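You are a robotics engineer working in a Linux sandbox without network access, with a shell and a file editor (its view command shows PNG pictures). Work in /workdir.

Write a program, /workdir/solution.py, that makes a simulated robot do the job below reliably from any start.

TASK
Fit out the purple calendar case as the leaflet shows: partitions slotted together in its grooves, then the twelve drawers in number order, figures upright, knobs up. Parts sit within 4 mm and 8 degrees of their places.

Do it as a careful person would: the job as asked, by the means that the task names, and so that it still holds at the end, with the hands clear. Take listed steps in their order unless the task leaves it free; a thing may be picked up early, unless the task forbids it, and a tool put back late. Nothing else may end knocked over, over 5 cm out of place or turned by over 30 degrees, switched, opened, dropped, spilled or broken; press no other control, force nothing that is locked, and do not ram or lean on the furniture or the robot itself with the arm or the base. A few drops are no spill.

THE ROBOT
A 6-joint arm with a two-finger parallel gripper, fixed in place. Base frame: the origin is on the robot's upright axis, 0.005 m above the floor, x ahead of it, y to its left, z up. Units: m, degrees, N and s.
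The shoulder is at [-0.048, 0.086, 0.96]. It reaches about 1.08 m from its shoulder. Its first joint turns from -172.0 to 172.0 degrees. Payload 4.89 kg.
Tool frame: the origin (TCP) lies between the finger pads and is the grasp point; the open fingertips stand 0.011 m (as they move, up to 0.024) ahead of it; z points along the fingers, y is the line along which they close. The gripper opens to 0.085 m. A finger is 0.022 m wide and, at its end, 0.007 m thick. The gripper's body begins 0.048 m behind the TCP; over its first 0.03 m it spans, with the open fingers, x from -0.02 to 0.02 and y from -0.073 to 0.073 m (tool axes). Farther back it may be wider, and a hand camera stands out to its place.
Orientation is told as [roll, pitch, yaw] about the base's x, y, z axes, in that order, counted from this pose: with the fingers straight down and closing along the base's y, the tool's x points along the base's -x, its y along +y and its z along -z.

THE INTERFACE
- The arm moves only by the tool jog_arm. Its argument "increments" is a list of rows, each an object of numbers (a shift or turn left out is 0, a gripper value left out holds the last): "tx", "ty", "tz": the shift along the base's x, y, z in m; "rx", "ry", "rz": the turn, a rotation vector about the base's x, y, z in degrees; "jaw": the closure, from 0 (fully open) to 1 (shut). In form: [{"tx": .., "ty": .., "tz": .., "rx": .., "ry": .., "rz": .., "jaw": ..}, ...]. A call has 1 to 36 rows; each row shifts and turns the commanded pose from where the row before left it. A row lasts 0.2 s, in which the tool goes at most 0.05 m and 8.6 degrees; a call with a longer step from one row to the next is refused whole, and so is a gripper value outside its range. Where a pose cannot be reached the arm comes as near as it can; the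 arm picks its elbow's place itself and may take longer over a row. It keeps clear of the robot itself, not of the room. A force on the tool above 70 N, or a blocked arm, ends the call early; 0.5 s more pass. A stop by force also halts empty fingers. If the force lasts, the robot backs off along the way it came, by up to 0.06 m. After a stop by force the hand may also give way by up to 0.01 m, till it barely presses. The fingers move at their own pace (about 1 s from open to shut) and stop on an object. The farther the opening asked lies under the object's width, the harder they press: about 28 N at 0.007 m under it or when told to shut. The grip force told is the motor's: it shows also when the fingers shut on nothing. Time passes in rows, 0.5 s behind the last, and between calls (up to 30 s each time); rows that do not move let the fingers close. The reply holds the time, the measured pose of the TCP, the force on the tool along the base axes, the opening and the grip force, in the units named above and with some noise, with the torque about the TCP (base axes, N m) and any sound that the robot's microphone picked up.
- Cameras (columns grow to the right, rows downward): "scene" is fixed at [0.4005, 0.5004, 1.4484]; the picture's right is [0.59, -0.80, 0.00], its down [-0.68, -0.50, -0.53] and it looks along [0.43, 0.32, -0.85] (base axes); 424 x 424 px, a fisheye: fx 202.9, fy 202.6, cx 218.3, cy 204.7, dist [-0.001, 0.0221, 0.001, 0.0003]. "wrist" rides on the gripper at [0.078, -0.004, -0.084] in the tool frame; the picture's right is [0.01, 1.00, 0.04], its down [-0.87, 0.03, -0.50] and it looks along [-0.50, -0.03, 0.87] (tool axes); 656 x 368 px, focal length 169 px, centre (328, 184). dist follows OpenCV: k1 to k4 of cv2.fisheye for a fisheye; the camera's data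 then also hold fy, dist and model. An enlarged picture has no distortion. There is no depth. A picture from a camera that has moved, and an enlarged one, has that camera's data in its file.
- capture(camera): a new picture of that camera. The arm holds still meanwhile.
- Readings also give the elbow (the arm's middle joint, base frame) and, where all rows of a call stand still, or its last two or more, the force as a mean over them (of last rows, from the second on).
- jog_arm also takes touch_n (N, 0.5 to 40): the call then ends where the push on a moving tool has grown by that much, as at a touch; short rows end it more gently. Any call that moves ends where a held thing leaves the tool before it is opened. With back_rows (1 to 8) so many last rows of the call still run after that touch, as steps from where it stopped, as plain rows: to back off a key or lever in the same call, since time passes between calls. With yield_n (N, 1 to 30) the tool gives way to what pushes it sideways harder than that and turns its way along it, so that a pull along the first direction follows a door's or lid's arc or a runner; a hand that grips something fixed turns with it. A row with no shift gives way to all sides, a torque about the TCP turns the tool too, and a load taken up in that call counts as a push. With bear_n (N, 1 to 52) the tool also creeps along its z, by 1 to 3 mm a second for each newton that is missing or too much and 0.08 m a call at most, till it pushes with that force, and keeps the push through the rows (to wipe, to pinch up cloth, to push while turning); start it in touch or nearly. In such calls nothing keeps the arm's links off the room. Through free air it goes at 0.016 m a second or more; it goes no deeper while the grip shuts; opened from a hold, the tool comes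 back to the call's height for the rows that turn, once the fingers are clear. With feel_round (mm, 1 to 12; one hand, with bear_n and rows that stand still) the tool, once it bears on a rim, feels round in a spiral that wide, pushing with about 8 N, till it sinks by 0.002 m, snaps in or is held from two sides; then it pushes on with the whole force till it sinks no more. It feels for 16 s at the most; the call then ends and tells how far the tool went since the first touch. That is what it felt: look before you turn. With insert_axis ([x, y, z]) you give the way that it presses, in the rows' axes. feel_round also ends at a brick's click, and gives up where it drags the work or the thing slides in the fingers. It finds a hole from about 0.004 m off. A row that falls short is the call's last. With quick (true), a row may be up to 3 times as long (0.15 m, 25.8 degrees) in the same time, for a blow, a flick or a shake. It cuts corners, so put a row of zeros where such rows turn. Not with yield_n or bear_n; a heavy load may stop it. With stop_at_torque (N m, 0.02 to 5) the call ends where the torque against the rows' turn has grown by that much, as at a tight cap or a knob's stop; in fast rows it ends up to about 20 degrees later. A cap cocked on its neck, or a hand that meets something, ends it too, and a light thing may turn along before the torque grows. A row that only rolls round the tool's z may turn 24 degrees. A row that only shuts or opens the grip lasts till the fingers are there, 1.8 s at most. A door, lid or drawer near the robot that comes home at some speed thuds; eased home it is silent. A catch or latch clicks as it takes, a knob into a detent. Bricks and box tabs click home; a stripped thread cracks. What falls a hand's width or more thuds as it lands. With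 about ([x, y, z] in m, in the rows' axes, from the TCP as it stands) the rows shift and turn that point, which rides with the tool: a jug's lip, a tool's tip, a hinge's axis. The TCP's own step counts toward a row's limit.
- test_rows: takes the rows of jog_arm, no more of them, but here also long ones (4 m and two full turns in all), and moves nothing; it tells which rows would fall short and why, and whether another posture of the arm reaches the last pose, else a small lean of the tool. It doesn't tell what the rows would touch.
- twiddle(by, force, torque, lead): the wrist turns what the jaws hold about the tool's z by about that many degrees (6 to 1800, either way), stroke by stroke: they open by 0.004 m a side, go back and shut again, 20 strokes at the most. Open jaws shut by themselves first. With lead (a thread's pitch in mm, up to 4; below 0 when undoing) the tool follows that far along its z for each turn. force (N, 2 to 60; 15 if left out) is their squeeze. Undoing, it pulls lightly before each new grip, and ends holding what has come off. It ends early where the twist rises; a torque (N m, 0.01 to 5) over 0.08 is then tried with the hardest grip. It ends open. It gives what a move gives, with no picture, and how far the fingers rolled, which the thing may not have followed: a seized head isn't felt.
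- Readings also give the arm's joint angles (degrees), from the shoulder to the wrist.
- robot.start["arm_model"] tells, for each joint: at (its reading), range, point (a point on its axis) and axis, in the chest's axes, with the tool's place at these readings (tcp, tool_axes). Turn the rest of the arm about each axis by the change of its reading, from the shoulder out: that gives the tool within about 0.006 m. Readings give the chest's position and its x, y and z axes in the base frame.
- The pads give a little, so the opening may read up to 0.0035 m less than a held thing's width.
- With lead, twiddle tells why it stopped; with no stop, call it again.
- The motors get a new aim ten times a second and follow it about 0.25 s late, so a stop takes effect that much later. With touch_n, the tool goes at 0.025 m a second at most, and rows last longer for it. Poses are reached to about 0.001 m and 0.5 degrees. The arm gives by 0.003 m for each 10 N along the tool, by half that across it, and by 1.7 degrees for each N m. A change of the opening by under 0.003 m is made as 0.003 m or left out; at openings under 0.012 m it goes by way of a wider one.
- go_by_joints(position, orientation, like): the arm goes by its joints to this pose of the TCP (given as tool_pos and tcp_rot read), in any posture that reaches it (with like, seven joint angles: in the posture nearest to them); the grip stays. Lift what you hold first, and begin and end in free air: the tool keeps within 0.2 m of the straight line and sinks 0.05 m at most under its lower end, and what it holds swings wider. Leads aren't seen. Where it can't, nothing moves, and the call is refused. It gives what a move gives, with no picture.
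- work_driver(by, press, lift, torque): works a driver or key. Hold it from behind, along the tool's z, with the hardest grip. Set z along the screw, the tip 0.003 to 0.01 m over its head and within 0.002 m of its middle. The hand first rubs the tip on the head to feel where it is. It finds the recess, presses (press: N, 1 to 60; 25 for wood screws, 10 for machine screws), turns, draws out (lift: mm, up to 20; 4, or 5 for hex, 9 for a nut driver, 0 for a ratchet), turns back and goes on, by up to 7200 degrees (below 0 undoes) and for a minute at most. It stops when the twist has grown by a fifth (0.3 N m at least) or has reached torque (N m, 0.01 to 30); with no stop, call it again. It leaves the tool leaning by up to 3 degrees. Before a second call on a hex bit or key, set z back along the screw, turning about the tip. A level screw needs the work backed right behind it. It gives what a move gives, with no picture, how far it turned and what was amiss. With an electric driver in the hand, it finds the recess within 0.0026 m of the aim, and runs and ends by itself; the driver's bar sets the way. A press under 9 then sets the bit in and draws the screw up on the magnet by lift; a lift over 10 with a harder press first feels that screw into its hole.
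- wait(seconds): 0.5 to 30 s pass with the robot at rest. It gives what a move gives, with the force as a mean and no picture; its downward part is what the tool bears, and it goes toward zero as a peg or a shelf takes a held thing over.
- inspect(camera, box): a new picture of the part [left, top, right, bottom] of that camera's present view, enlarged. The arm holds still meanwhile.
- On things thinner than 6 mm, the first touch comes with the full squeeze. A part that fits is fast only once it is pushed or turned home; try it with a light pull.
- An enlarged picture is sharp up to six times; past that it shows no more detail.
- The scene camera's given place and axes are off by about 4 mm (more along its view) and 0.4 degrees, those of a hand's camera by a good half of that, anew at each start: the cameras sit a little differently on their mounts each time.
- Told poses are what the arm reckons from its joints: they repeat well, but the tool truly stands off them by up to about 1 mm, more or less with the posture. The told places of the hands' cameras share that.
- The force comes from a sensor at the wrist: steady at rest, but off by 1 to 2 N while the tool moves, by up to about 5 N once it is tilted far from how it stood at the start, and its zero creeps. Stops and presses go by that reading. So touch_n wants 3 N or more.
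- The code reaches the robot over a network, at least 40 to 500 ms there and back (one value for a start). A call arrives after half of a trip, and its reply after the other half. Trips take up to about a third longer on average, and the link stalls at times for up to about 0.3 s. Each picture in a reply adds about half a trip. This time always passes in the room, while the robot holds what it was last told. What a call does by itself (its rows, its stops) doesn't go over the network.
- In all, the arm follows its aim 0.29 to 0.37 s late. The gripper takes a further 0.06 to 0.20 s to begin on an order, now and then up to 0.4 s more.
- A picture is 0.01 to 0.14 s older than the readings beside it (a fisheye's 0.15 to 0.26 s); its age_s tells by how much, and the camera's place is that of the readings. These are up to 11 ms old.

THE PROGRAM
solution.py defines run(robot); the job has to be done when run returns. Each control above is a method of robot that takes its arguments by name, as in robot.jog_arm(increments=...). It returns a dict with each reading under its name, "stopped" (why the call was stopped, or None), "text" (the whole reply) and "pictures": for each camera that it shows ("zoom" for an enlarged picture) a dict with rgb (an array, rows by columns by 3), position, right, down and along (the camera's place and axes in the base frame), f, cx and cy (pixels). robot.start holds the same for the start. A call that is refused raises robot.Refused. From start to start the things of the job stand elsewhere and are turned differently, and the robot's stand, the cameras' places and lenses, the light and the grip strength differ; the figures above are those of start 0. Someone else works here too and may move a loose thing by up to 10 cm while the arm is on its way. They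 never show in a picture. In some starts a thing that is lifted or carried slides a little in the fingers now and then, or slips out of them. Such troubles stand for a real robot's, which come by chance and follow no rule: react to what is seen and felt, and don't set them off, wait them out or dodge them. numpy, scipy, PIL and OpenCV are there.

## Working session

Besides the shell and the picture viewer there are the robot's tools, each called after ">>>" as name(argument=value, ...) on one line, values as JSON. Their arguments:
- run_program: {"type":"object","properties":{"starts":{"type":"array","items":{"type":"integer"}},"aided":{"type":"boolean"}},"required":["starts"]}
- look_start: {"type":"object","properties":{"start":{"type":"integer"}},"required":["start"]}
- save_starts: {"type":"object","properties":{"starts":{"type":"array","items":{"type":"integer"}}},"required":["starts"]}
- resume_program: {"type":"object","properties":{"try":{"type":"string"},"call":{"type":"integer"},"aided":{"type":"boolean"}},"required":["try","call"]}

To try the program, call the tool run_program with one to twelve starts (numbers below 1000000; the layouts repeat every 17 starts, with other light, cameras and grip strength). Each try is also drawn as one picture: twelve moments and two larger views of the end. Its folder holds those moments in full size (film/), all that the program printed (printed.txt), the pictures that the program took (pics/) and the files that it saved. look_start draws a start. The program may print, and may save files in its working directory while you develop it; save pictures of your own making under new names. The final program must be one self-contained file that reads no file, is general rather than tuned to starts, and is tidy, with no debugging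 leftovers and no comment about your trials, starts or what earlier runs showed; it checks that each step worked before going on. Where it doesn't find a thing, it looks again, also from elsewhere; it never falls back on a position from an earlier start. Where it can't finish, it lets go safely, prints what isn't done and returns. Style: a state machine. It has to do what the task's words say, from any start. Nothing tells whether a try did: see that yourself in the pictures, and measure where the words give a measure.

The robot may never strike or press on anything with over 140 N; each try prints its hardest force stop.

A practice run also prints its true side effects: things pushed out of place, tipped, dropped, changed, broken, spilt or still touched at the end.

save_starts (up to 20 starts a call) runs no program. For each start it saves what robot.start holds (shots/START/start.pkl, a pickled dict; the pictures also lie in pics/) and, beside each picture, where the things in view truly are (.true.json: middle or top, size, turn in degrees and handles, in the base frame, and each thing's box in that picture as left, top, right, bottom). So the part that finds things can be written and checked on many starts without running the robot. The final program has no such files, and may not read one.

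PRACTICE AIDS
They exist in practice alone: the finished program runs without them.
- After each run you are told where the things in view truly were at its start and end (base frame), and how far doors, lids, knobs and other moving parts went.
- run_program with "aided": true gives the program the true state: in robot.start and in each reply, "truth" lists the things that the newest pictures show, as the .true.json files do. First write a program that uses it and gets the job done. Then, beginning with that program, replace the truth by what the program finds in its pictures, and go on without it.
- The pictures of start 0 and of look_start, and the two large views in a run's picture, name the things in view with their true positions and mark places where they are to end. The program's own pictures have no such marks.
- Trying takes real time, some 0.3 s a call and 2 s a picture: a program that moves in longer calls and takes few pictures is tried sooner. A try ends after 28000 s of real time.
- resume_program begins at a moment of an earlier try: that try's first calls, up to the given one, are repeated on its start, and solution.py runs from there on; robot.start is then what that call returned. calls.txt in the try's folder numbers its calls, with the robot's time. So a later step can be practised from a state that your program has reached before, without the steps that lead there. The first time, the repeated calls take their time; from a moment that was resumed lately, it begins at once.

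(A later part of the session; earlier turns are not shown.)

>>> run_program(starts=[2], aided=true)

```text
start 2: the program ran to its end; ended at 5 s after 8 calls; force stops 0; side effects: none; picture: runs/003_start2/film.png
truly, at the start (base frame, m): purple calendar case middle [0.676, 0.22, 0.772], turned -174.0 degrees; long partition middle [0.563, 0.46, 0.776], turned -68.0 degrees; long partition middle [0.606, 0.477, 0.776], turned -68.0 degrees; short partition middle [0.649, 0.494, 0.776], turned 112.0 degrees; short partition middle [0.691, 0.511, 0.776], turned 112.0 degrees; short partition middle [0.734, 0.529, 0.776], turned 112.0 degrees; day one drawer middle [0.805, -0.096, 0.777], turned 99.0 degrees; day two drawer middle [0.653, -0.135, 0.777], turned 125.0 degrees; day three drawer middle [0.487, -0.179, 0.777], turned 141.0 degrees; day four drawer middle [0.587, 0.061, 0.777], turned -155.0 degrees; day five drawer middle [0.499, 0.193, 0.777], turned 148.0 degrees; day six drawer middle [0.577, -0.043, 0.777], turned -100.0 degrees; day seven drawer middle [0.56, -0.198, 0.777], turned -58.0 degrees; day eight drawer middle [0.497, 0.321, 0.777], turned -81.0 degrees; day nine drawer middle [0.473, -0.067, 0.777], turned -146.0 degrees; day ten drawer middle [0.474, 0.066, 0.777], turned -76.0 degrees
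truly, at the end (base frame, m): purple calendar case middle [0.676, 0.22, 0.772], turned -174.0 degrees; long partition middle [0.563, 0.46, 0.776], turned -68.0 degrees; long partition middle [0.606, 0.477, 0.776], turned -68.0 degrees; short partition middle [0.649, 0.494, 0.776], turned 112.0 degrees; short partition middle [0.691, 0.511, 0.776], turned 112.0 degrees; short partition middle [0.734, 0.529, 0.776], turned 112.0 degrees; day one drawer middle [0.805, -0.096, 0.777], turned 99.0 degrees; day two drawer middle [0.653, -0.135, 0.777], turned 125.0 degrees; day three drawer middle [0.487, -0.179, 0.777], turned 141.0 degrees; day four drawer middle [0.587, 0.061, 0.777], turned -155.0 degrees; day five drawer middle [0.499, 0.193, 0.777], turned 148.0 degrees; day six drawer middle [0.577, -0.043, 0.777], turned -100.0 degrees; day seven drawer middle [0.56, -0.198, 0.777], turned -58.0 degrees; day eight drawer middle [0.497, 0.321, 0.777], turned -81.0 degrees; day nine drawer middle [0.473, -0.067, 0.777], turned -146.0 degrees; day ten drawer middle [0.474, 0.066, 0.777], turned -76.0 degrees
]), 'along': array([ 0.7295, -0.3111, -0.6091]), 'f': 1165.3, 'cx': 453.3, 'cy': 342.4, 'age_s': 0.183, 'rgb': (424, 424, 3)}
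[{'name': 'purple calendar case', 'centre': [0.676, 0.22, 0.772], 'size': [0.22, 0.168, 0.049], 'yaw': -174.0, 'tilt': 0, 'foot_top_z': [0.747, 0.797]}, {'name': 'long partition', 'centre': [0.563, 0.46, 0.776], 'size': [0.21, 0.003, 0.044], 'yaw': -68.0, 'tilt': 0, 'foot_top_z': [0.754, 0.798]}, {'name': 'long partition', 'centre': [0.606, 0.477, 0.776], 'size': [0.21, 0.003, 0.044], 'yaw': -68.0, 'tilt': 0, 'foot_top_z': [0.754, 0.798]}, {'name': 'short partition', 'centre': [0.649, 0.494, 0.776], 'size': [0.158, 0.003, 0.044], 'yaw': 112.0, 'tilt': 0, 'foot_top_z': [0.754, 0.798]}, {'name': 'short partition', 'centre': [0.691, 0.511, 0.776], 'size': [0.158, 0.003, 0.044], 'yaw': 112.0, 'tilt': 0, 'foot_top_z': [0.754, 0.798]}, {'name': 'short partition', 'centre': [0.734, 0.529, 0.776], 'size': [0.158, 0.003, 0.044], 'yaw': 112.0, 'tilt': 0, 'foot_top_z': [0.754, 0.798]}, {'name': 'day one drawer', 'centre': [0.805, -0.096, 0.777], 'size': [0.047, 0.047, 0.059], 'yaw': 99.0, 'tilt': 0, 'foot_top_z': [0.747, 0.807]}, {'name': 'day two drawer', 'centre': [0.653, -0.135, 0.777], 'size': [0.047, 0.047, 0.059], 'yaw': 125.0, 'tilt': 0, 'foot_top_z': [0.747, 0.807]}, {'name': 'day three drawer', 'centre': [0.487, -0.179, 0.777], 'size': [0.047, 0.047, 0.059], 'yaw': 141.0, 'tilt': 0, 'foot_top_z': [0.747, 0.807]}, {'name': 'day four drawer', 'centre': [0.587, 0.061, 0.777], 'size': [0.047, 0.047, 0.059], 'yaw': -155.0, 'tilt': 0, 'foot_top_z': [0.747, 0.807]}, {'name': 'day five drawer', 'centre': [0.499, 0.193, 0.777], 'size': [0.047, 0.047, 0.059], 'yaw': 148.0, 'tilt': 0, 'foot_top_z': [0.747, 0.807]}, {'name': 'day six drawer', 'centre': [0.577, -0.043, 0.777], 'size': [0.047, 0.047, 0.059], 'yaw': -100.0, 'tilt': 0, 'foot_top_z': [0.747, 0.807]}, {'name': 'day seven drawer',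 'centre': [0.56, -0.198, 0.777], 'size': [0.047, 0.047, 0.059], 'yaw': -58.0, 'tilt': 0, 'foot_top_z': [0.747, 0.807]}, {'name': 'day eight drawer', 'centre': [0.497, 0.321, 0.777], 'size': [0.047, 0.047, 0.059], 'yaw': -81.0, 'tilt': 0, 'foot_top_z': [0.747, 0.807]}, {'name': 'day nine drawer', 'centre': [0.473, -0.067, 0.777], 'size': [0.047, 0.047, 0.059], 'yaw': -146.0, 'tilt': 0, 'foot_top_z': [0.747, 0.807]}, {'name': 'day ten drawer', 'centre': [0.474, 0.066, 0.777], 'size': [0.047, 0.047, 0.059], 'yaw': -76.0, 'tilt': 0, 'foot_top_z': [0.747, 0.807]}]
```

```bash
cd /workdir && ls runs/003_start2/* && cut -c1-400 runs/003_start2/printed.txt; cat runs/003_start2/calls.txt; cat > mont.py <<'EOF'
import sys, cv2, numpy as np
def mont(files, out, cols=3, scale=1.0):
    ims=[cv2.imread(f) if isinstance(f,str) else f for f in files]
    ims=[cv2.resize(i,None,fx=scale,fy=scale,interpolation=cv2.INTER_CUBIC if scale>1 else cv2.INTER_AREA) for i in ims]
    h=max(i.shape[0] for i in ims); w=max(i.shape[1] for i in ims)
    rows=(len(ims)+cols-1)//cols
    M=np.zeros((rows*h,cols*w,3),np.uint8)
    for k,i in enumerate(ims):
        if i.ndim==2: i=np.dstack([i]*3)
        M[k//cols*h:k//cols*h+i.shape[0],k%cols*w:k%cols*w+i.shape[1]]=i
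    cv2.imwrite(out,M)
if __name__=='__main__':
    mont(sys.argv[4:],sys.argv[1],int(sys.argv[2]),float(sys.argv[3]))
EOF
python3 mont.py pics/m.png 3 1.3 runs/003_start2/pics/*zoom*.png
```

```text
runs/003_start2/calls.txt
runs/003_start2/film.png
runs/003_start2/printed.txt
runs/003_start2/solution.py

runs/003_start2/film:
00_0s.png
01_0s.png
02_0s.png
03_0s.png
04_0s.png
05_0s.png
06_5s.png
07_5s.png
08_5s.png
09_5s.png
10_5s.png
11_5s.png

runs/003_start2/pics:
000_scene.json
000_scene.png
000_wrist.json
000_wrist.png
001_zoom.json
001_zoom.png
002_zoom.json
002_zoom.png
003_zoom.json
003_zoom.png
004_zoom.json
004_zoom.png
005_zoom.json
005_zoom.png
006_zoom.json
006_zoom.png
007_zoom.json
007_zoom.png
008_zoom.json
008_zoom.png
[{'name': 'purple calendar case', 'centre': [0.676, 0.22, 0.772], 'size': [0.22, 0.168, 0.049], 'yaw': -174.0, 'tilt': 0, 'foot_top_z': [0.747, 0.797]}, {'name': 'long partition', 'centre': [0.563, 0.46, 0.776], 'size': [0.21, 0.003, 0.044], 'yaw': -68.0, 'tilt': 0, 'foot_top_z': [0.754, 0.798]}, {'name': 'long partition', 'centre': [0.606, 0.477, 0.776], 'size': [0.21, 0.003, 0.044], 'yaw': -68.0
['Refused', 'start']
2.61 times; it has an f, cx and cy of its own
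{'position': array([0.4009, 0.4996, 1.3008]), 'right': array([-0.3923, -0.9199,  0.    ]), 'down': array([-0.5603,  0.2389, -0.7931]), 'along': array([ 0.7295, -0.3111, -0.6091]), 'f': 538.9, 'cx': 221.6, 'cy': 225.3, 'age_s': 0.181, 'rgb': (424, 424, 3)}
{'position': array([0.4009, 0.4996, 1.3008]), 'right': array([-0.3923, -0.9199,  0.    ]), 'down': array([-0.5603,  0.2389, -0.7931]), 'along': array([ 0.7295, -0.3111, -0.6091]), 'f': 1165.3, 'cx': 453.3, 'cy': 342.4, 'age_s': 0.183, 'rgb': (424, 424, 3)}
[{'name': 'purple calendar case', 'centre': [0.676, 0.22, 0.772], 'size': [0.22, 0.168, 0.049], 'yaw': -174.0, 'tilt': 0, 'foot_top_z': [0.747, 0.797]}, {'name': 'long partition', 'centre': [0.563, 0.46, 0.776], 'size': [0.21, 0.003, 0.044], 'yaw': -68.0, 'tilt': 0, 'foot_top_z': [0.754, 0.798]}, {'name': 'long partition', 'centre': [0.606, 0.477, 0.776], 'size': [0.21, 0.003, 0.044], 'yaw': -68.0
1 0.2 s inspect
2 0.8 s inspect
3 1.3 s inspect
4 1.9 s inspect
5 2.5 s inspect
6 3.1 s inspect
7 3.6 s inspect
8 4.2 s inspect
```

View /workdir/pics/m.png

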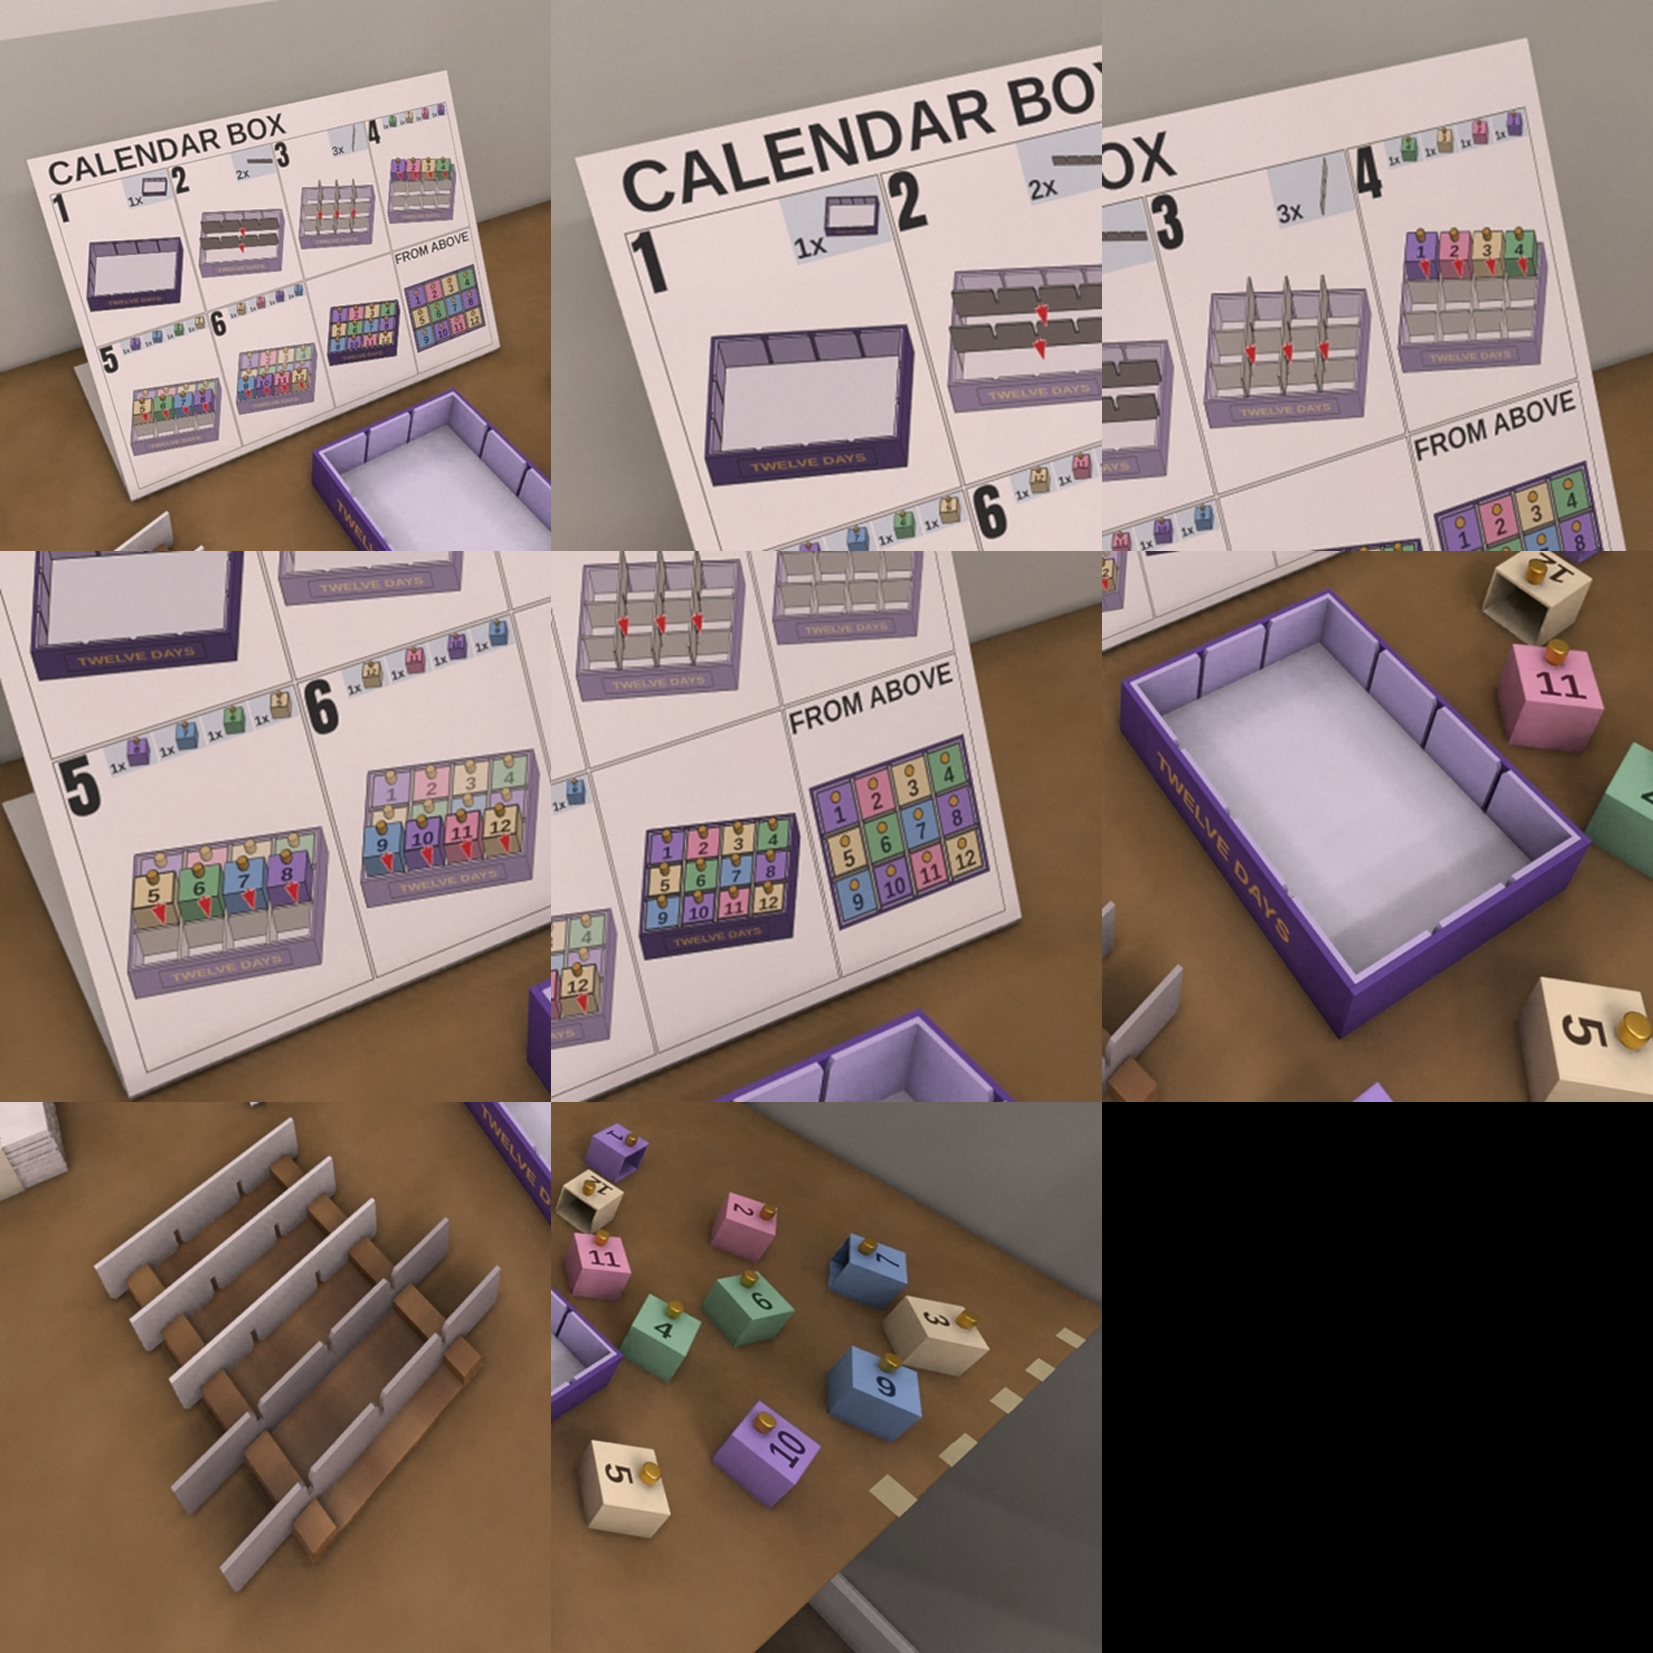

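View /workdir/runs/003_start2/film.png

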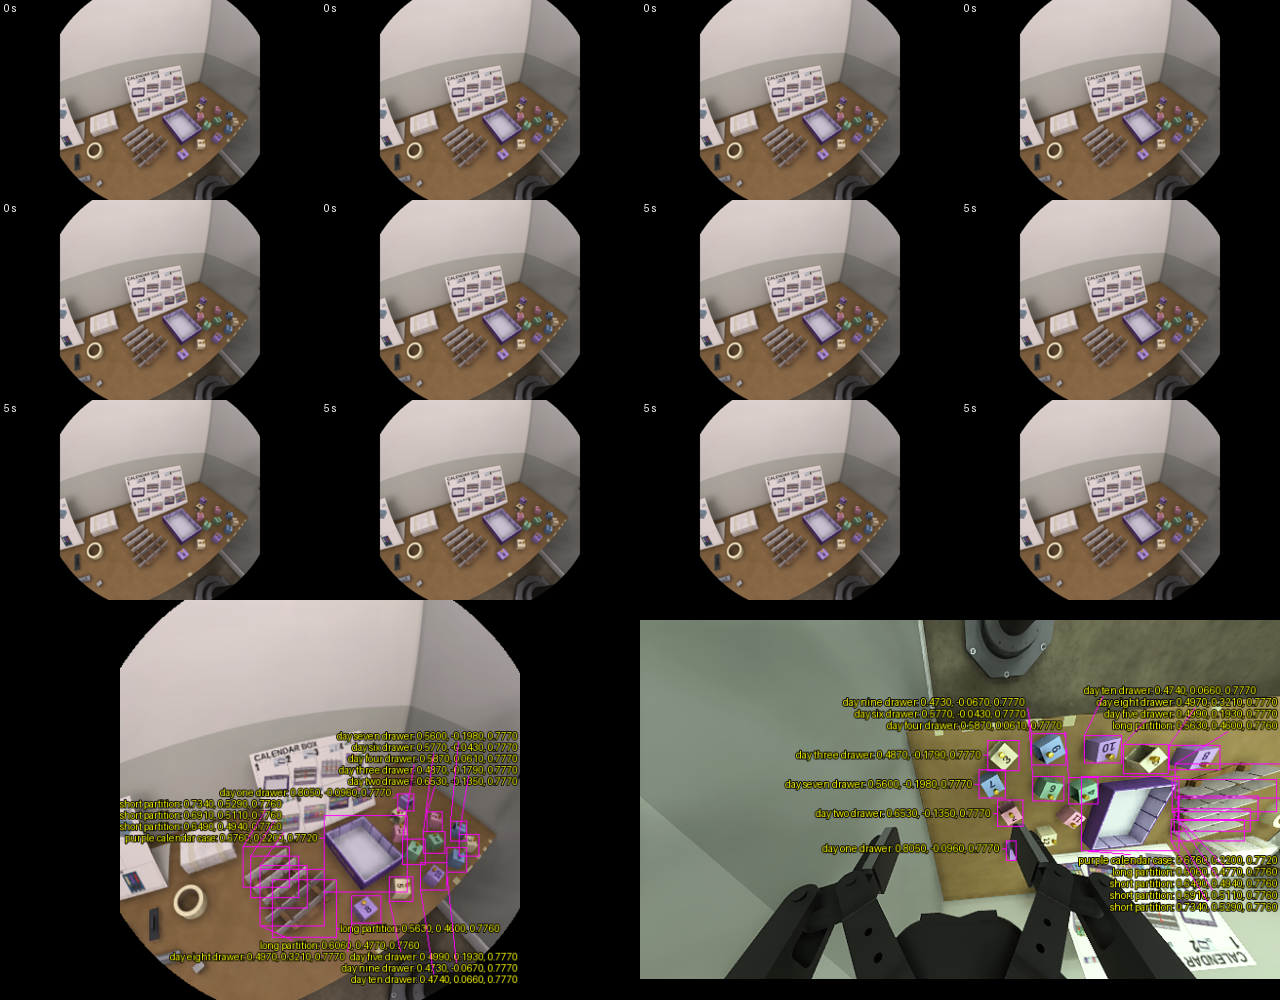

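>>> save_starts(starts=[17,18,19,20,34,37,24,28,1000,5003])

```text
shots/17: start.pkl, pics/000_scene.true.json, pics/000_wrist.true.json
shots/18: start.pkl, pics/000_scene.true.json, pics/000_wrist.true.json
shots/19: start.pkl, pics/000_scene.true.json, pics/000_wrist.true.json
shots/20: start.pkl, pics/000_scene.true.json, pics/000_wrist.true.json
shots/34: start.pkl, pics/000_scene.true.json, pics/000_wrist.true.json
shots/37: start.pkl, pics/000_scene.true.json, pics/000_wrist.true.json
shots/24: start.pkl, pics/000_scene.true.json, pics/000_wrist.true.json
shots/28: start.pkl, pics/000_scene.true.json, pics/000_wrist.true.json
shots/1000: start.pkl, pics/000_scene.true.json, pics/000_wrist.true.json
shots/5003: start.pkl, pics/000_scene.true.json, pics/000_wrist.true.json
```

```bash
cd /workdir && cat > show.py <<'EOF'
import pickle,json,sys
import numpy as np, cv2
from scipy.spatial.transform import Rotation as Rot
for s in map(int,sys.argv[1:]):
    d=pickle.load(open(f'shots/{s}/start.pkl','rb'))
    w=d['pictures']['wrist']
    R=Rot.from_euler('xyz',d['tcp_rot'],degrees=True).as_matrix()@np.diag([-1,1,-1])
    print('---',s,s%17,d['tool_pos'],d['pictures']['scene']['position'],d['pictures']['scene']['along'],w['f'],np.round(R.T@(w['position']-d['tool_pos']),3),np.round(R.T@w['along'],2),np.round(R.T@w['right'],2))
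    t=json.load(open(f'shots/{s}/pics/000_scene.true.json'))
    if len(sys.argv)<12:
      for i in [0,1,2,5,6,7]:
        th=t['things'][i]
        print('  ',th['name'],th['centre'],th['size'],th['yaw'],th['tilt'],th['foot_top_z'])
    print([ (th['name'],th['tilt']) for th in t['things'] if th['tilt']],end='')
EOF
python3 show.py 0 17 34 3 20 37 7 24; python3 show.py 1 18 2 19 4 5 6 8 9 10 11 28 12 13 14 1000 15 16 5003
```

```text
--- 0 0 [0.3033, 0.5191, 0.9876] [0.4005 0.5004 1.4484] [ 0.4296  0.3168 -0.8456] 168.8 [ 0.078 -0.004 -0.083] [-0.5  -0.03  0.87] [0.01 1.   0.05]
   purple calendar case [0.697, 0.336, 0.76] [0.221, 0.169, 0.049] -157.0 0 [0.735, 0.785]
   long partition [0.638, 0.575, 0.764] [0.212, 0.003, 0.045] -70.0 0 [0.741, 0.786]
   long partition [0.682, 0.591, 0.764] [0.212, 0.003, 0.045] -70.0 0 [0.741, 0.786]
   short partition [0.812, 0.639, 0.764] [0.159, 0.003, 0.045] 110.0 0 [0.741, 0.786]
   day one drawer [0.679, -0.13, 0.765] [0.047, 0.047, 0.06] -102.0 0 [0.735, 0.795]
   day two drawer [0.846, 0.05, 0.765] [0.047, 0.047, 0.06] -139.0 0 [0.735, 0.795]
[]--- 17 0 [0.5578, 0.054, 1.0015] [0.401  0.6493 1.2893] [ 0.779  -0.6138 -0.128 ] 206.3 [ 0.074  0.006 -0.08 ] [-0.49  0.05  0.87] [-0.06  0.99 -0.1 ]
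   purple calendar case [0.697, 0.336, 0.76] [0.221, 0.169, 0.049] -157.0 0 [0.735, 0.785]
   long partition [0.638, 0.575, 0.764] [0.212, 0.003, 0.045] -70.0 0 [0.741, 0.786]
   long partition [0.682, 0.591, 0.764] [0.212, 0.003, 0.045] -70.0 0 [0.741, 0.786]
   short partition [0.812, 0.638, 0.764] [0.159, 0.003, 0.045] 110.0 0 [0.741, 0.786]
   day one drawer [0.678, -0.131, 0.765] [0.047, 0.047, 0.06] -102.0 0 [0.735, 0.795]
   day two drawer [0.846, 0.049, 0.765] [0.047, 0.047, 0.06] -139.0 0 [0.735, 0.795]
[]--- 34 0 [0.3448, 0.3618, 1.0299] [0.4003 0.4991 1.4486] [ 0.249  -0.7714 -0.5857] 170.7 [ 0.081  0.005 -0.086] [-0.5   0.01  0.87] [-0.05  1.   -0.04]
   purple calendar case [0.697, 0.336, 0.76] [0.221, 0.169, 0.049] -157.0 0 [0.735, 0.785]
   long partition [0.638, 0.575, 0.764] [0.212, 0.003, 0.045] -70.0 0 [0.741, 0.786]
   long partition [0.682, 0.591, 0.764] [0.212, 0.003, 0.045] -70.0 0 [0.741, 0.786]
   short partition [0.812, 0.638, 0.764] [0.159, 0.003, 0.045] 110.0 0 [0.741, 0.786]
   day one drawer [0.678, -0.131, 0.765] [0.047, 0.047, 0.06] -102.0 0 [0.735, 0.795]
   day two drawer [0.846, 0.049, 0.765] [0.047, 0.047, 0.06] -139.0 0 [0.735, 0.795]
[]--- 3 3 [0.3531, 0.3889, 1.0085] [0.4008 0.4993 1.4431] [ 0.6185 -0.5533 -0.558 ] 177.2 [ 0.077  0.005 -0.084] [-0.42  0.06  0.9 ] [ 0.07  1.   -0.04]
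   purple calendar case [0.689, 0.12, 0.754] [0.211, 0.161, 0.047] -99.0 0 [0.731, 0.778]
   long partition [0.58, 0.491, 0.758] [0.202, 0.003, 0.043] -121.0 0 [0.737, 0.779]
   long partition [0.618, 0.468, 0.758] [0.202, 0.003, 0.043] -121.0 0 [0.737, 0.779]
   short partition [0.745, 0.377, 0.752] [0.152, 0.003, 0.043] 60.0 0 [0.731, 0.773]
   day one drawer [0.502, -0.196, 0.759] [0.045, 0.045, 0.057] -137.0 0 [0.731, 0.788]
   day two drawer [0.698, -0.04, 0.759] [0.045, 0.045, 0.057] -53.0 0 [0.731, 0.788]
[]--- 20 3 [0.3995, 0.4639, 1.025] [0.0503 0.4992 1.283 ] [ 0.2597 -0.6577 -0.7071] 180.2 [ 0.078  0.005 -0.084] [-0.46 -0.05  0.89] [-0.05  1.    0.02]
   purple calendar case [0.689, 0.12, 0.754] [0.211, 0.161, 0.047] -99.0 0 [0.731, 0.778]
   long partition [0.58, 0.491, 0.758] [0.202, 0.003, 0.043] -121.0 0 [0.737, 0.779]
   long partition [0.618, 0.468, 0.758] [0.202, 0.003, 0.043] -121.0 0 [0.737, 0.779]
   short partition [0.745, 0.377, 0.752] [0.152, 0.003, 0.043] 60.0 0 [0.731, 0.773]
   day one drawer [0.502, -0.196, 0.759] [0.045, 0.045, 0.057] -137.0 0 [0.731, 0.788]
   day two drawer [0.698, -0.04, 0.759] [0.045, 0.045, 0.057] -53.0 0 [0.731, 0.788]
[]--- 37 3 [0.5871, -0.07, 1.0002] [0.4008 0.4996 1.4429] [ 0.6443 -0.3426 -0.6837] 198.9 [ 0.079  0.006 -0.082] [-0.37  0.02  0.93] [-0.03  1.   -0.03]
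   purple calendar case [0.689, 0.12, 0.754] [0.211, 0.161, 0.047] -99.0 0 [0.731, 0.778]
   long partition [0.58, 0.491, 0.758] [0.202, 0.003, 0.043] -121.0 0 [0.737, 0.779]
   long partition [0.618, 0.468, 0.758] [0.202, 0.003, 0.043] -121.0 0 [0.737, 0.779]
   short partition [0.745, 0.377, 0.752] [0.152, 0.003, 0.043] 60.0 0 [0.731, 0.773]
   day one drawer [0.502, -0.196, 0.759] [0.045, 0.045, 0.057] -137.0 0 [0.731, 0.788]
   day two drawer [0.698, -0.04, 0.759] [0.045, 0.045, 0.057] -53.0 0 [0.731, 0.788]
[]--- 7 7 [0.3867, 0.2101, 1.0882] [0.4009 0.5    1.4565] [ 0.7272 -0.0224 -0.6861] 204.9 [ 0.078  0.003 -0.083] [-0.43  0.07  0.9 ] [ 0.05  1.   -0.05]
   purple calendar case [0.744, 0.237, 0.768] [0.203, 0.155, 0.045] -98.0 0 [0.745, 0.79]
   long partition [0.708, 0.518, 0.771] [0.194, 0.003, 0.041] -97.0 0 [0.751, 0.792]
   long partition [0.747, 0.496, 0.771] [0.194, 0.003, 0.041] -97.0 5 [0.751, 0.792]
   short partition [0.875, 0.484, 0.771] [0.146, 0.003, 0.041] 83.0 0 [0.751, 0.792]
   day one drawer [0.924, 0.319, 0.772] [0.043, 0.043, 0.055] -9.0 0 [0.745, 0.8]
   day two drawer [0.933, 0.058, 0.772] [0.043, 0.043, 0.055] 175.0 0 [0.745, 0.8]
[('long partition', 5)]--- 24 7 [0.448, 0.3609, 1.0518] [0.3997 0.6492 1.2965] [-0.2488 -0.7115 -0.6572] 198.7 [ 0.082 -0.005 -0.084] [-0.42 -0.01  0.91] [0.03 1.   0.03]
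   purple calendar case [0.744, 0.237, 0.768] [0.203, 0.155, 0.045] -98.0 0 [0.745, 0.79]
   long partition [0.708, 0.518, 0.771] [0.194, 0.003, 0.041] -97.0 0 [0.751, 0.792]
   long partition [0.747, 0.496, 0.771] [0.194, 0.003, 0.041] -97.0 5 [0.751, 0.792]
   short partition [0.875, 0.484, 0.771] [0.146, 0.003, 0.041] 83.0 0 [0.751, 0.792]
   day one drawer [0.924, 0.319, 0.772] [0.043, 0.043, 0.055] -9.0 0 [0.745, 0.8]
   day two drawer [0.933, 0.058, 0.772] [0.043, 0.043, 0.055] 175.0 0 [0.745, 0.8]
[('long partition', 5)]--- 1 1 [0.2459, 0.3699, 1.0428] [0.4007 0.6493 1.46  ] [ 0.5863 -0.5679 -0.5777] 178.6 [ 0.078 -0.    -0.085] [-0.47 -0.01  0.88] [-0.07  1.   -0.02]
[]--- 18 1 [0.5655, 0.0358, 1.0885] [0.4007 0.649  1.4603] [ 0.5933 -0.7713 -0.2304] 176.3 [ 0.077 -0.003 -0.082] [-0.36 -0.06  0.93] [-0.03  1.    0.05]
[]--- 2 2 [0.4738, -0.2969, 1.081] [0.4009 0.4996 1.3008] [ 0.7295 -0.3111 -0.6091] 167.0 [ 0.08  -0.002 -0.084] [-0.48  0.04  0.88] [-0.01  1.   -0.05]
[]--- 19 2 [0.415, 0.4242, 1.008] [0.0511 0.6502 1.461 ] [ 0.8866  0.2012 -0.4164] 210.7 [ 0.081  0.    -0.083] [-0.47  0.04  0.88] [-0.04  1.   -0.06]
[]--- 4 4 [0.3988, 0.3242, 1.0406] [0.0511 0.4995 1.2987] [ 0.8883 -0.4582 -0.0326] 209.6 [ 0.079  0.002 -0.08 ] [-0.45  0.04  0.89] [ 0.03  1.   -0.03]
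[]--- 5 5 [0.5118, 0.1025, 1.059] [0.4002 0.4996 1.4437] [ 0.1972 -0.2705 -0.9423] 203.7 [ 0.075  0.001 -0.084] [-0.43 -0.03  0.9 ] [0.05 1.   0.06]
[]--- 6 6 [0.2681, 0.3538, 1.0988] [0.2201 0.6489 1.4585] [ 0.1216 -0.8654 -0.4861] 196.2 [ 0.077  0.    -0.086] [-0.44  0.05  0.9 ] [ 0.09  1.   -0.  ]
[]--- 8 8 [0.5626, -0.0745, 1.0317] [0.401  0.5001 1.445 ] [ 0.7633  0.0817 -0.6409] 176.2 [ 0.076 -0.001 -0.082] [-0.44 -0.03  0.9 ] [-0.03  1.    0.02]
[]--- 9 9 [0.4862, -0.2774, 1.0521] [0.4012 0.4996 1.2826] [ 0.9282 -0.2611 -0.265 ] 205.5 [ 0.077 -0.005 -0.081] [-0.38 -0.    0.92] [-0.09  1.   -0.03]
[]--- 10 10 [0.5528, 0.1228, 1.0418] [0.4003 0.5001 1.3006] [ 0.2558  0.1291 -0.9581] 200.5 [ 0.074 -0.001 -0.082] [-0.42  0.07  0.91] [-0.01  1.   -0.08]
[]--- 11 11 [0.5338, 0.1715, 1.048] [0.401  0.65   1.4593] [ 0.7913  0.0073 -0.6114] 183.0 [ 0.074 -0.003 -0.081] [-0.41  0.05  0.91] [-0.05  1.   -0.08]
[('long partition', 5)]--- 28 11 [0.5211, 0.2983, 1.0581] [0.4008 0.6491 1.2999] [ 0.6578 -0.7467 -0.0989] 203.7 [ 0.078  0.002 -0.085] [-0.37 -0.06  0.93] [-0.04  1.    0.05]
[('long partition', 5)]--- 12 12 [0.558, 0.0533, 1.0073] [0.0505 0.499  1.456 ] [ 0.3772 -0.7618 -0.5266] 190.4 [ 0.079  0.003 -0.084] [-0.5   0.02  0.86] [-0.03  1.   -0.04]
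[]--- 13 13 [0.518, 0.186, 1.0558] [0.4009 0.4994 1.4611] [ 0.7412 -0.4602 -0.4887] 170.9 [ 0.076  0.007 -0.084] [-0.42  0.07  0.91] [-0.01  1.   -0.08]
[]--- 14 14 [0.4241, -0.082, 1.0765] [0.2207 0.5002 1.4443] [ 0.5566  0.1071 -0.8238] 187.5 [ 0.081  0.006 -0.086] [-0.45 -0.06  0.89] [0.04 1.   0.08]
[]--- 1000 14 [0.5219, 0.2042, 1.0237] [0.4001 0.6494 1.4443] [ 0.0483 -0.4641 -0.8845] 206.4 [ 0.083 -0.001 -0.083] [-0.48 -0.01  0.88] [0.05 1.   0.04]
[]--- 15 15 [0.6281, -0.1165, 1.0309] [0.4006 0.6489 1.2972] [ 0.4307 -0.8984 -0.0864] 181.4 [ 0.074 -0.004 -0.082] [-0.42 -0.01  0.91] [0.06 1.   0.04]
[]--- 16 16 [0.4134, 0.3127, 1.0482] [0.4001 0.6488 1.4516] [ 0.1093 -0.9396 -0.3243] 172.1 [ 0.076  0.004 -0.083] [-0.35  0.02  0.93] [-0.05  1.   -0.04]
[]--- 5003 5 [0.4844, 0.3057, 1.0338] [0.4007 0.4993 1.2842] [ 0.6022 -0.5972 -0.5298] 191.1 [ 0.076  0.004 -0.082] [-0.4  -0.    0.92] [0.09 1.   0.04]
[]
```

View /workdir/pics/all1.png

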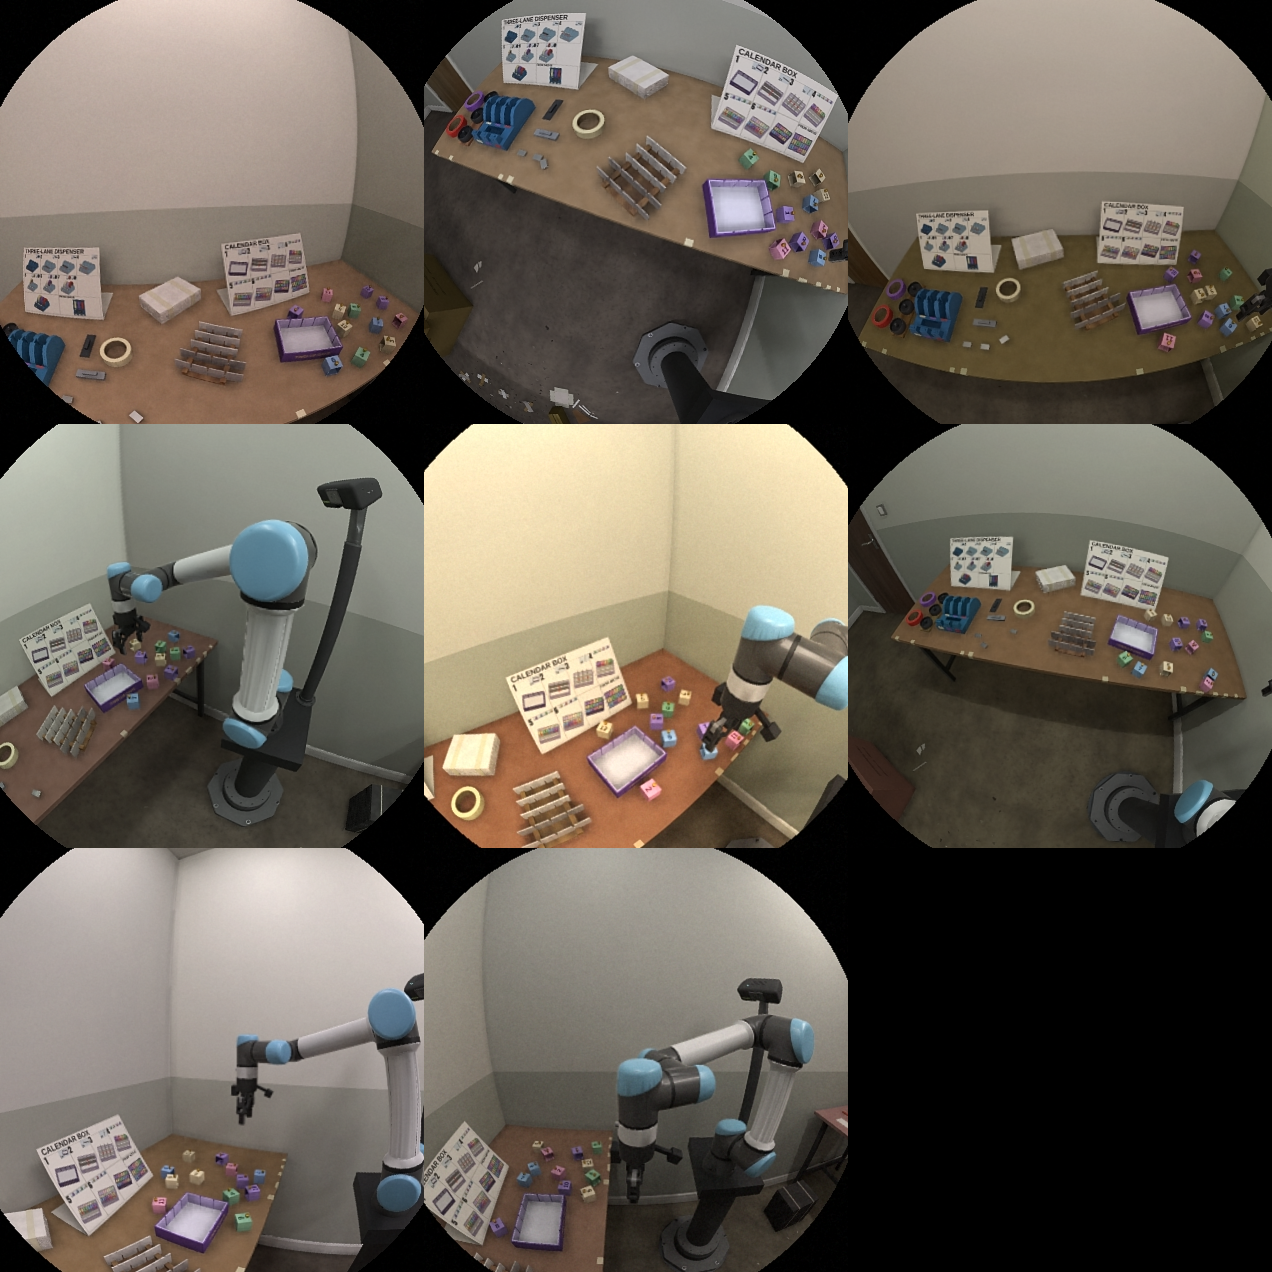

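```bash
cd /workdir && cat > solution.py <<'EOF'
import numpy as np, pickle, os, time
from scipy.spatial.transform import Rotation as Rot
DOWN=np.diag([-1.,1,-1])
def pose(r):
    return np.array(r['tool_pos']), Rot.from_euler('xyz',r['tcp_rot'],degrees=True).as_matrix()@DOWN
def ori(yaw,pitch=0):
    return Rot.from_euler('yz',[pitch,yaw],degrees=True).as_matrix()@DOWN
def run(robot):
    print(os.getcwd(), os.listdir('.'), os.path.exists('/workdir/mont.py'))
    st={'r':robot.start}
    log=[]
    def go(p,R,jaw=None):
        for it in range(2):
            p0,R0=pose(st['r'])
            d=np.array(p)-p0; w=Rot.from_matrix(R@R0.T).as_rotvec(degrees=True)
            n=int(max(np.linalg.norm(d)/0.04,np.linalg.norm(w)/8))+1
            rows=[dict(tx=d[0]/n,ty=d[1]/n,tz=d[2]/n,rx=w[0]/n,ry=w[1]/n,rz=w[2]/n) for i in range(n)]
            if jaw is not None: rows[0]['jaw']=jaw
            t=time.time()
            r=st['r']=robot.jog_arm(increments=rows)
            p0,R0=pose(r)
            print(n,'t',round(time.time()-t,2),r['clock'],'err',np.round((p0-p)*1000,1),np.round(Rot.from_matrix(R0@R.T).as_rotvec(degrees=True),2),r['stopped'],list(r['pictures']),r['contact_force'],r['finger_gap'])
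    def shot(tag,box=None):
        t=time.time()
        r=robot.capture(camera='wrist') if box is None else robot.inspect(camera='wrist',box=box)
        print(tag,round(time.time()-t,2),[k for k in r],r.get('tool_pos'),r.get('tcp_rot'),[t['name'] for t in r.get('truth',[])][-3:])
        log.append((tag,st['r']['tool_pos'],st['r']['tcp_rot'],r))
        return r
    def zoom(tag,P,z):
        c=st['c']; v=np.array(P)-c['position']
        u=c['cx']+c['f']*(v@c['right'])/(v@c['along']); w=c['cy']+c['f']*(v@c['down'])/(v@c['along'])
        a,b=328/z,184/z
        u=np.clip(u,a,656-a); w=np.clip(w,b,368-b)
        r=shot(tag,[int(u-a),int(w-b),int(u+a),int(w+b)])
        print({k:(v if k!='rgb' else v.shape) for k,v in r['pictures']['zoom'].items()})
        return r
    def cap(tag):
        r=shot(tag); st['c']=r['pictures']['wrist']; return r
    go([0.65,0.0,1.05],ori(0,25)); print(st['r']['text']); print(cap('a')['text'])
    go([0.70,0.22,0.90],ori(0,0)); cap('b'); print(zoom('b1',[0.676,0.22,0.797],1.5)['text'])
    zoom('b2',[0.78,0.25,0.797],6); zoom('b3',[0.62,0.295,0.797],6)
    go([0.60,0.47,0.86],ori(0,0)); cap('c'); zoom('c1',[0.6,0.477,0.78],2); zoom('c2',[0.563,0.46,0.79],5)
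    go([0.52,0.45,0.82],ori(22,-20)); cap('d'); zoom('d1',[0.563,0.46,0.78],2)
    go([0.5,0.3,0.86],ori(0,0))
    go([0.499,0.193,0.85],ori(0,0),0.7); cap('e'); zoom('e1',[0.499,0.193,0.785],3)
    go([0.44,0.193,0.81],ori(0,-20),1.0); cap('f'); zoom('f1',[0.499,0.193,0.785],3); zoom('f2',[0.474,0.066,0.785],3)
    pickle.dump(log,open('log.pkl','wb'))
EOF
```

```text
(no output)
```

>>> run_program(starts=[2], aided=true)

```text
start 2: the program ran to its end; ended at 32 s after 29 calls; force stops 0; side effects: none; picture: runs/005_start2/film.png
truly, at the start (base frame, m): purple calendar case middle [0.676, 0.22, 0.772], turned -174.0 degrees; long partition middle [0.563, 0.46, 0.776], turned -68.0 degrees; long partition middle [0.606, 0.477, 0.776], turned -68.0 degrees; short partition middle [0.649, 0.494, 0.776], turned 112.0 degrees; short partition middle [0.691, 0.511, 0.776], turned 112.0 degrees; short partition middle [0.734, 0.529, 0.776], turned 112.0 degrees; day one drawer middle [0.805, -0.096, 0.777], turned 99.0 degrees; day two drawer middle [0.653, -0.135, 0.777], turned 125.0 degrees; day three drawer middle [0.487, -0.179, 0.777], turned 141.0 degrees; day four drawer middle [0.587, 0.061, 0.777], turned -155.0 degrees; day five drawer middle [0.499, 0.193, 0.777], turned 148.0 degrees; day six drawer middle [0.577, -0.043, 0.777], turned -100.0 degrees; day seven drawer middle [0.56, -0.198, 0.777], turned -58.0 degrees; day eight drawer middle [0.497, 0.321, 0.777], turned -81.0 degrees; day nine drawer middle [0.473, -0.067, 0.777], turned -146.0 degrees; day ten drawer middle [0.474, 0.066, 0.777], turned -76.0 degrees
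truly, at the end (base frame, m): purple calendar case middle [0.676, 0.22, 0.772], turned -174.0 degrees; long partition middle [0.563, 0.46, 0.776], turned -68.0 degrees; long partition middle [0.606, 0.477, 0.776], turned -68.0 degrees; short partition middle [0.649, 0.494, 0.776], turned 112.0 degrees; short partition middle [0.691, 0.511, 0.776], turned 112.0 degrees; short partition middle [0.734, 0.529, 0.776], turned 112.0 degrees; day one drawer middle [0.805, -0.096, 0.777], turned 99.0 degrees; day two drawer middle [0.653, -0.135, 0.777], turned 125.0 degrees; day three drawer middle [0.487, -0.179, 0.777], turned 141.0 degrees; day four drawer middle [0.587, 0.061, 0.777], turned -155.0 degrees; day five drawer middle [0.499, 0.193, 0.777], turned 148.0 degrees; day six drawer middle [0.577, -0.043, 0.777], turned -100.0 degrees; day seven drawer middle [0.56, -0.198, 0.777], turned -58.0 degrees; day eight drawer middle [0.497, 0.321, 0.777], turned -81.0 degrees; day nine drawer middle [0.473, -0.067, 0.777], turned -146.0 degrees; day ten drawer middle [0.474, 0.066, 0.777], turned -76.0 degrees
, 'pictures'] None None ['day eight drawer', 'day nine drawer', 'day ten drawer']
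d1 0.49 ['stopped', 'text', '2.00 times; it has an f, cx and cy of its own', 'truth', 'pictures'] None None ['day eight drawer', 'day nine drawer', 'day ten drawer']
{'position': array([0.4239, 0.4094, 0.8724]), 'right': array([-0.388 ,  0.9206,  0.0427]), 'down': array([0.6262, 0.2294, 0.7452]), 'along': array([ 0.6763,  0.3159, -0.6655]), 'f': 334.1, 'cx': 352.0, 'cy': 126.0, 'age_s': 0.032, 'rgb': (368, 656, 3)}
4 t 0.72 22.1 err [ 0.6 -0.4  0.4] [ 0.2 -0.1 -0.3] None [] [0.4, 0.3, 0.2] 0.0851
1 t 0.5 23.3 err [-0.2  0.6  0.3] [0.  0.  0.3] None [] [0.4, 0.7, 0.2] 0.0851
3 t 0.6 25.0 err [ 0.1 -0.3 -0.1] [-0.1  0.2 -0.2] None [] [0.5, 0.7, 0.1] 0.026
1 t 0.74 26.2 err [-0.1 -0.3 -0.2] [-0.  -0.4 -0.2] None [] [0.0, 0.9, 0.1] 0.026
e 0.62 ['stopped', 'text', 'taken', 'truth', 'pictures'] None None ['day eight drawer', 'day nine drawer', 'day ten drawer']
e1 0.48 ['stopped', 'text', '3.01 times; it has an f, cx and cy of its own', 'truth', 'pictures'] None None ['day eight drawer', 'day nine drawer', 'day ten drawer']
{'position': array([0.4181, 0.1914, 0.9335]), 'right': array([0.0079, 0.9989, 0.046 ]), 'down': array([ 0.8763, -0.0291,  0.4808]), 'along': array([ 0.4816,  0.0365, -0.8756]), 'f': 502.6, 'cx': 343.0, 'cy': 187.0, 'age_s': 0.049, 'rgb': (368, 656, 3)}
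3 t 0.7 29.0 err [-0.2  0.2  0. ] [-0.28  0.2   0.1 ] None [] [-0.9, 0.2, 0.9] 0.0
1 t 0.55 30.2 err [-0.2  0.1 -0.3] [0.19 0.1  0.17] None [] [-0.3, 0.1, 0.8] 0.0
f 0.71 ['stopped', 'text', 'taken', 'truth', 'pictures'] None None ['day eight drawer', 'day nine drawer', 'day ten drawer']
f1 0.78 ['stopped', 'text', '3.00 times; it has an f, cx and cy of its own', 'truth', 'pictures'] None None ['day eight drawer', 'day nine drawer', 'day ten drawer']
{'position': array([0.3357, 0.191 , 0.8618]), 'right': array([-0.0137,  0.9987,  0.0485]), 'down': array([ 0.6655, -0.0271,  0.746 ]), 'along': array([ 0.7464,  0.0425, -0.6643]), 'f': 500.3, 'cx': 341.5, 'cy': 37.2, 'age_s': 0.04, 'rgb': (368, 656, 3)}
f2 0.56 ['stopped', 'text', '2.99 times; it has an f, cx and cy of its own', 'truth', 'pictures'] None None ['day eight drawer', 'day nine drawer', 'day ten drawer']
{'position': array([0.3357, 0.191 , 0.8618]), 'right': array([-0.0137,  0.9987,  0.0485]), 'down': array([ 0.6655, -0.0271,  0.746 ]), 'along': array([ 0.7464,  0.0425, -0.6643]), 'f': 499.7, 'cx': 766.3, 'cy': 56.8, 'age_s': 0.032, 'rgb': (368, 656, 3)}
```

```bash
cd /workdir && grep -v -e "^{" -e "stopped" runs/005_start2/printed.txt | cut -c1-200; ls runs/005_start2/ ; python3 mont.py pics/m.png 3 1.0 $(ls runs/005_start2/pics/*.png | tail -n +3)
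```

```text
/workdir/runs/005_start2 ['.link', 'solution.py', 'printed.txt', 'pics'] True
9 t 1.0 2.8 err [-0.4  0.3  0.2] [ 0.09 -0.   -0.24] None [] [1.1, 0.6, -1.4] 0.0851
1 t 0.41 4.0 err [ 0.5 -0.4  0.5] [ 0.18 -0.1   0.22] None [] [1.4, 0.8, -1.5] 0.0851
clock: 4.0
tool_pos: [0.6505, -0.0004, 1.0505]
tcp_rot: [0.2, 24.9, 0.3]
contact_force: [1.4, 0.8, -1.5]
moment: [-0.13, 0.21, 0.07]
finger_gap: 0.0851
gripper_force: 0.1
joint angles: [-11.2, 27.7, 0.0, 66.0, 69.1, 94.7, -10.5]
elbow: [0.2551, -0.031, 1.336]
joints allow a turn about the tool's z of: [180.0, -160.0]
chest position: [-0.0001, -0.0, 0.96]
chest axes: [[1.0, 0.0, 0.0], [0.0, 1.0, 0.0], [0.0, 0.0, 1.0]]
taken
7 t 0.99 7.1 err [ 0.   0.8 -0.5] [-0.4  0.1  0. ] None [] [0.1, 0.0, 0.5] 0.0851
1 t 0.64 8.3 err [-0.6 -0.4  0.6] [ 0.2 -0.1  0. ] None [] [-0.1, 0.4, 0.0] 0.0851
1.50 times; it has an f, cx and cy of its own
7 t 0.88 13.1 err [ 0.7  0.6 -0.2] [ 0.  -0.1  0. ] None [] [0.0, 0.0, -0.1] 0.0851
1 t 0.6 14.3 err [-0.3 -0.4 -0.4] [ 0.2 -0.1  0. ] None [] [0.0, -0.2, -0.1] 0.0851
4 t 0.73 17.9 err [0.5 0.1 0.2] [-0.21  0.02 -0.27] None [] [0.5, -0.1, 0.6] 0.0851
1 t 0.47 19.1 err [-0.4  0.2  0. ] [-0.16  0.15  0.27] None [] [0.4, 0.1, 0.9] 0.0851
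4 t 0.72 22.1 err [ 0.6 -0.4  0.4] [ 0.2 -0.1 -0.3] None [] [0.4, 0.3, 0.2] 0.0851
1 t 0.5 23.3 err [-0.2  0.6  0.3] [0.  0.  0.3] None [] [0.4, 0.7, 0.2] 0.0851
3 t 0.6 25.0 err [ 0.1 -0.3 -0.1] [-0.1  0.2 -0.2] None [] [0.5, 0.7, 0.1] 0.026
1 t 0.74 26.2 err [-0.1 -0.3 -0.2] [-0.  -0.4 -0.2] None [] [0.0, 0.9, 0.1] 0.026
3 t 0.7 29.0 err [-0.2  0.2  0. ] [-0.28  0.2   0.1 ] None [] [-0.9, 0.2, 0.9] 0.0
1 t 0.55 30.2 err [-0.2  0.1 -0.3] [0.19 0.1  0.17] None [] [-0.3, 0.1, 0.8] 0.0
calls.txt
film
film.png
log.pkl
pics
printed.txt
solution.py
```

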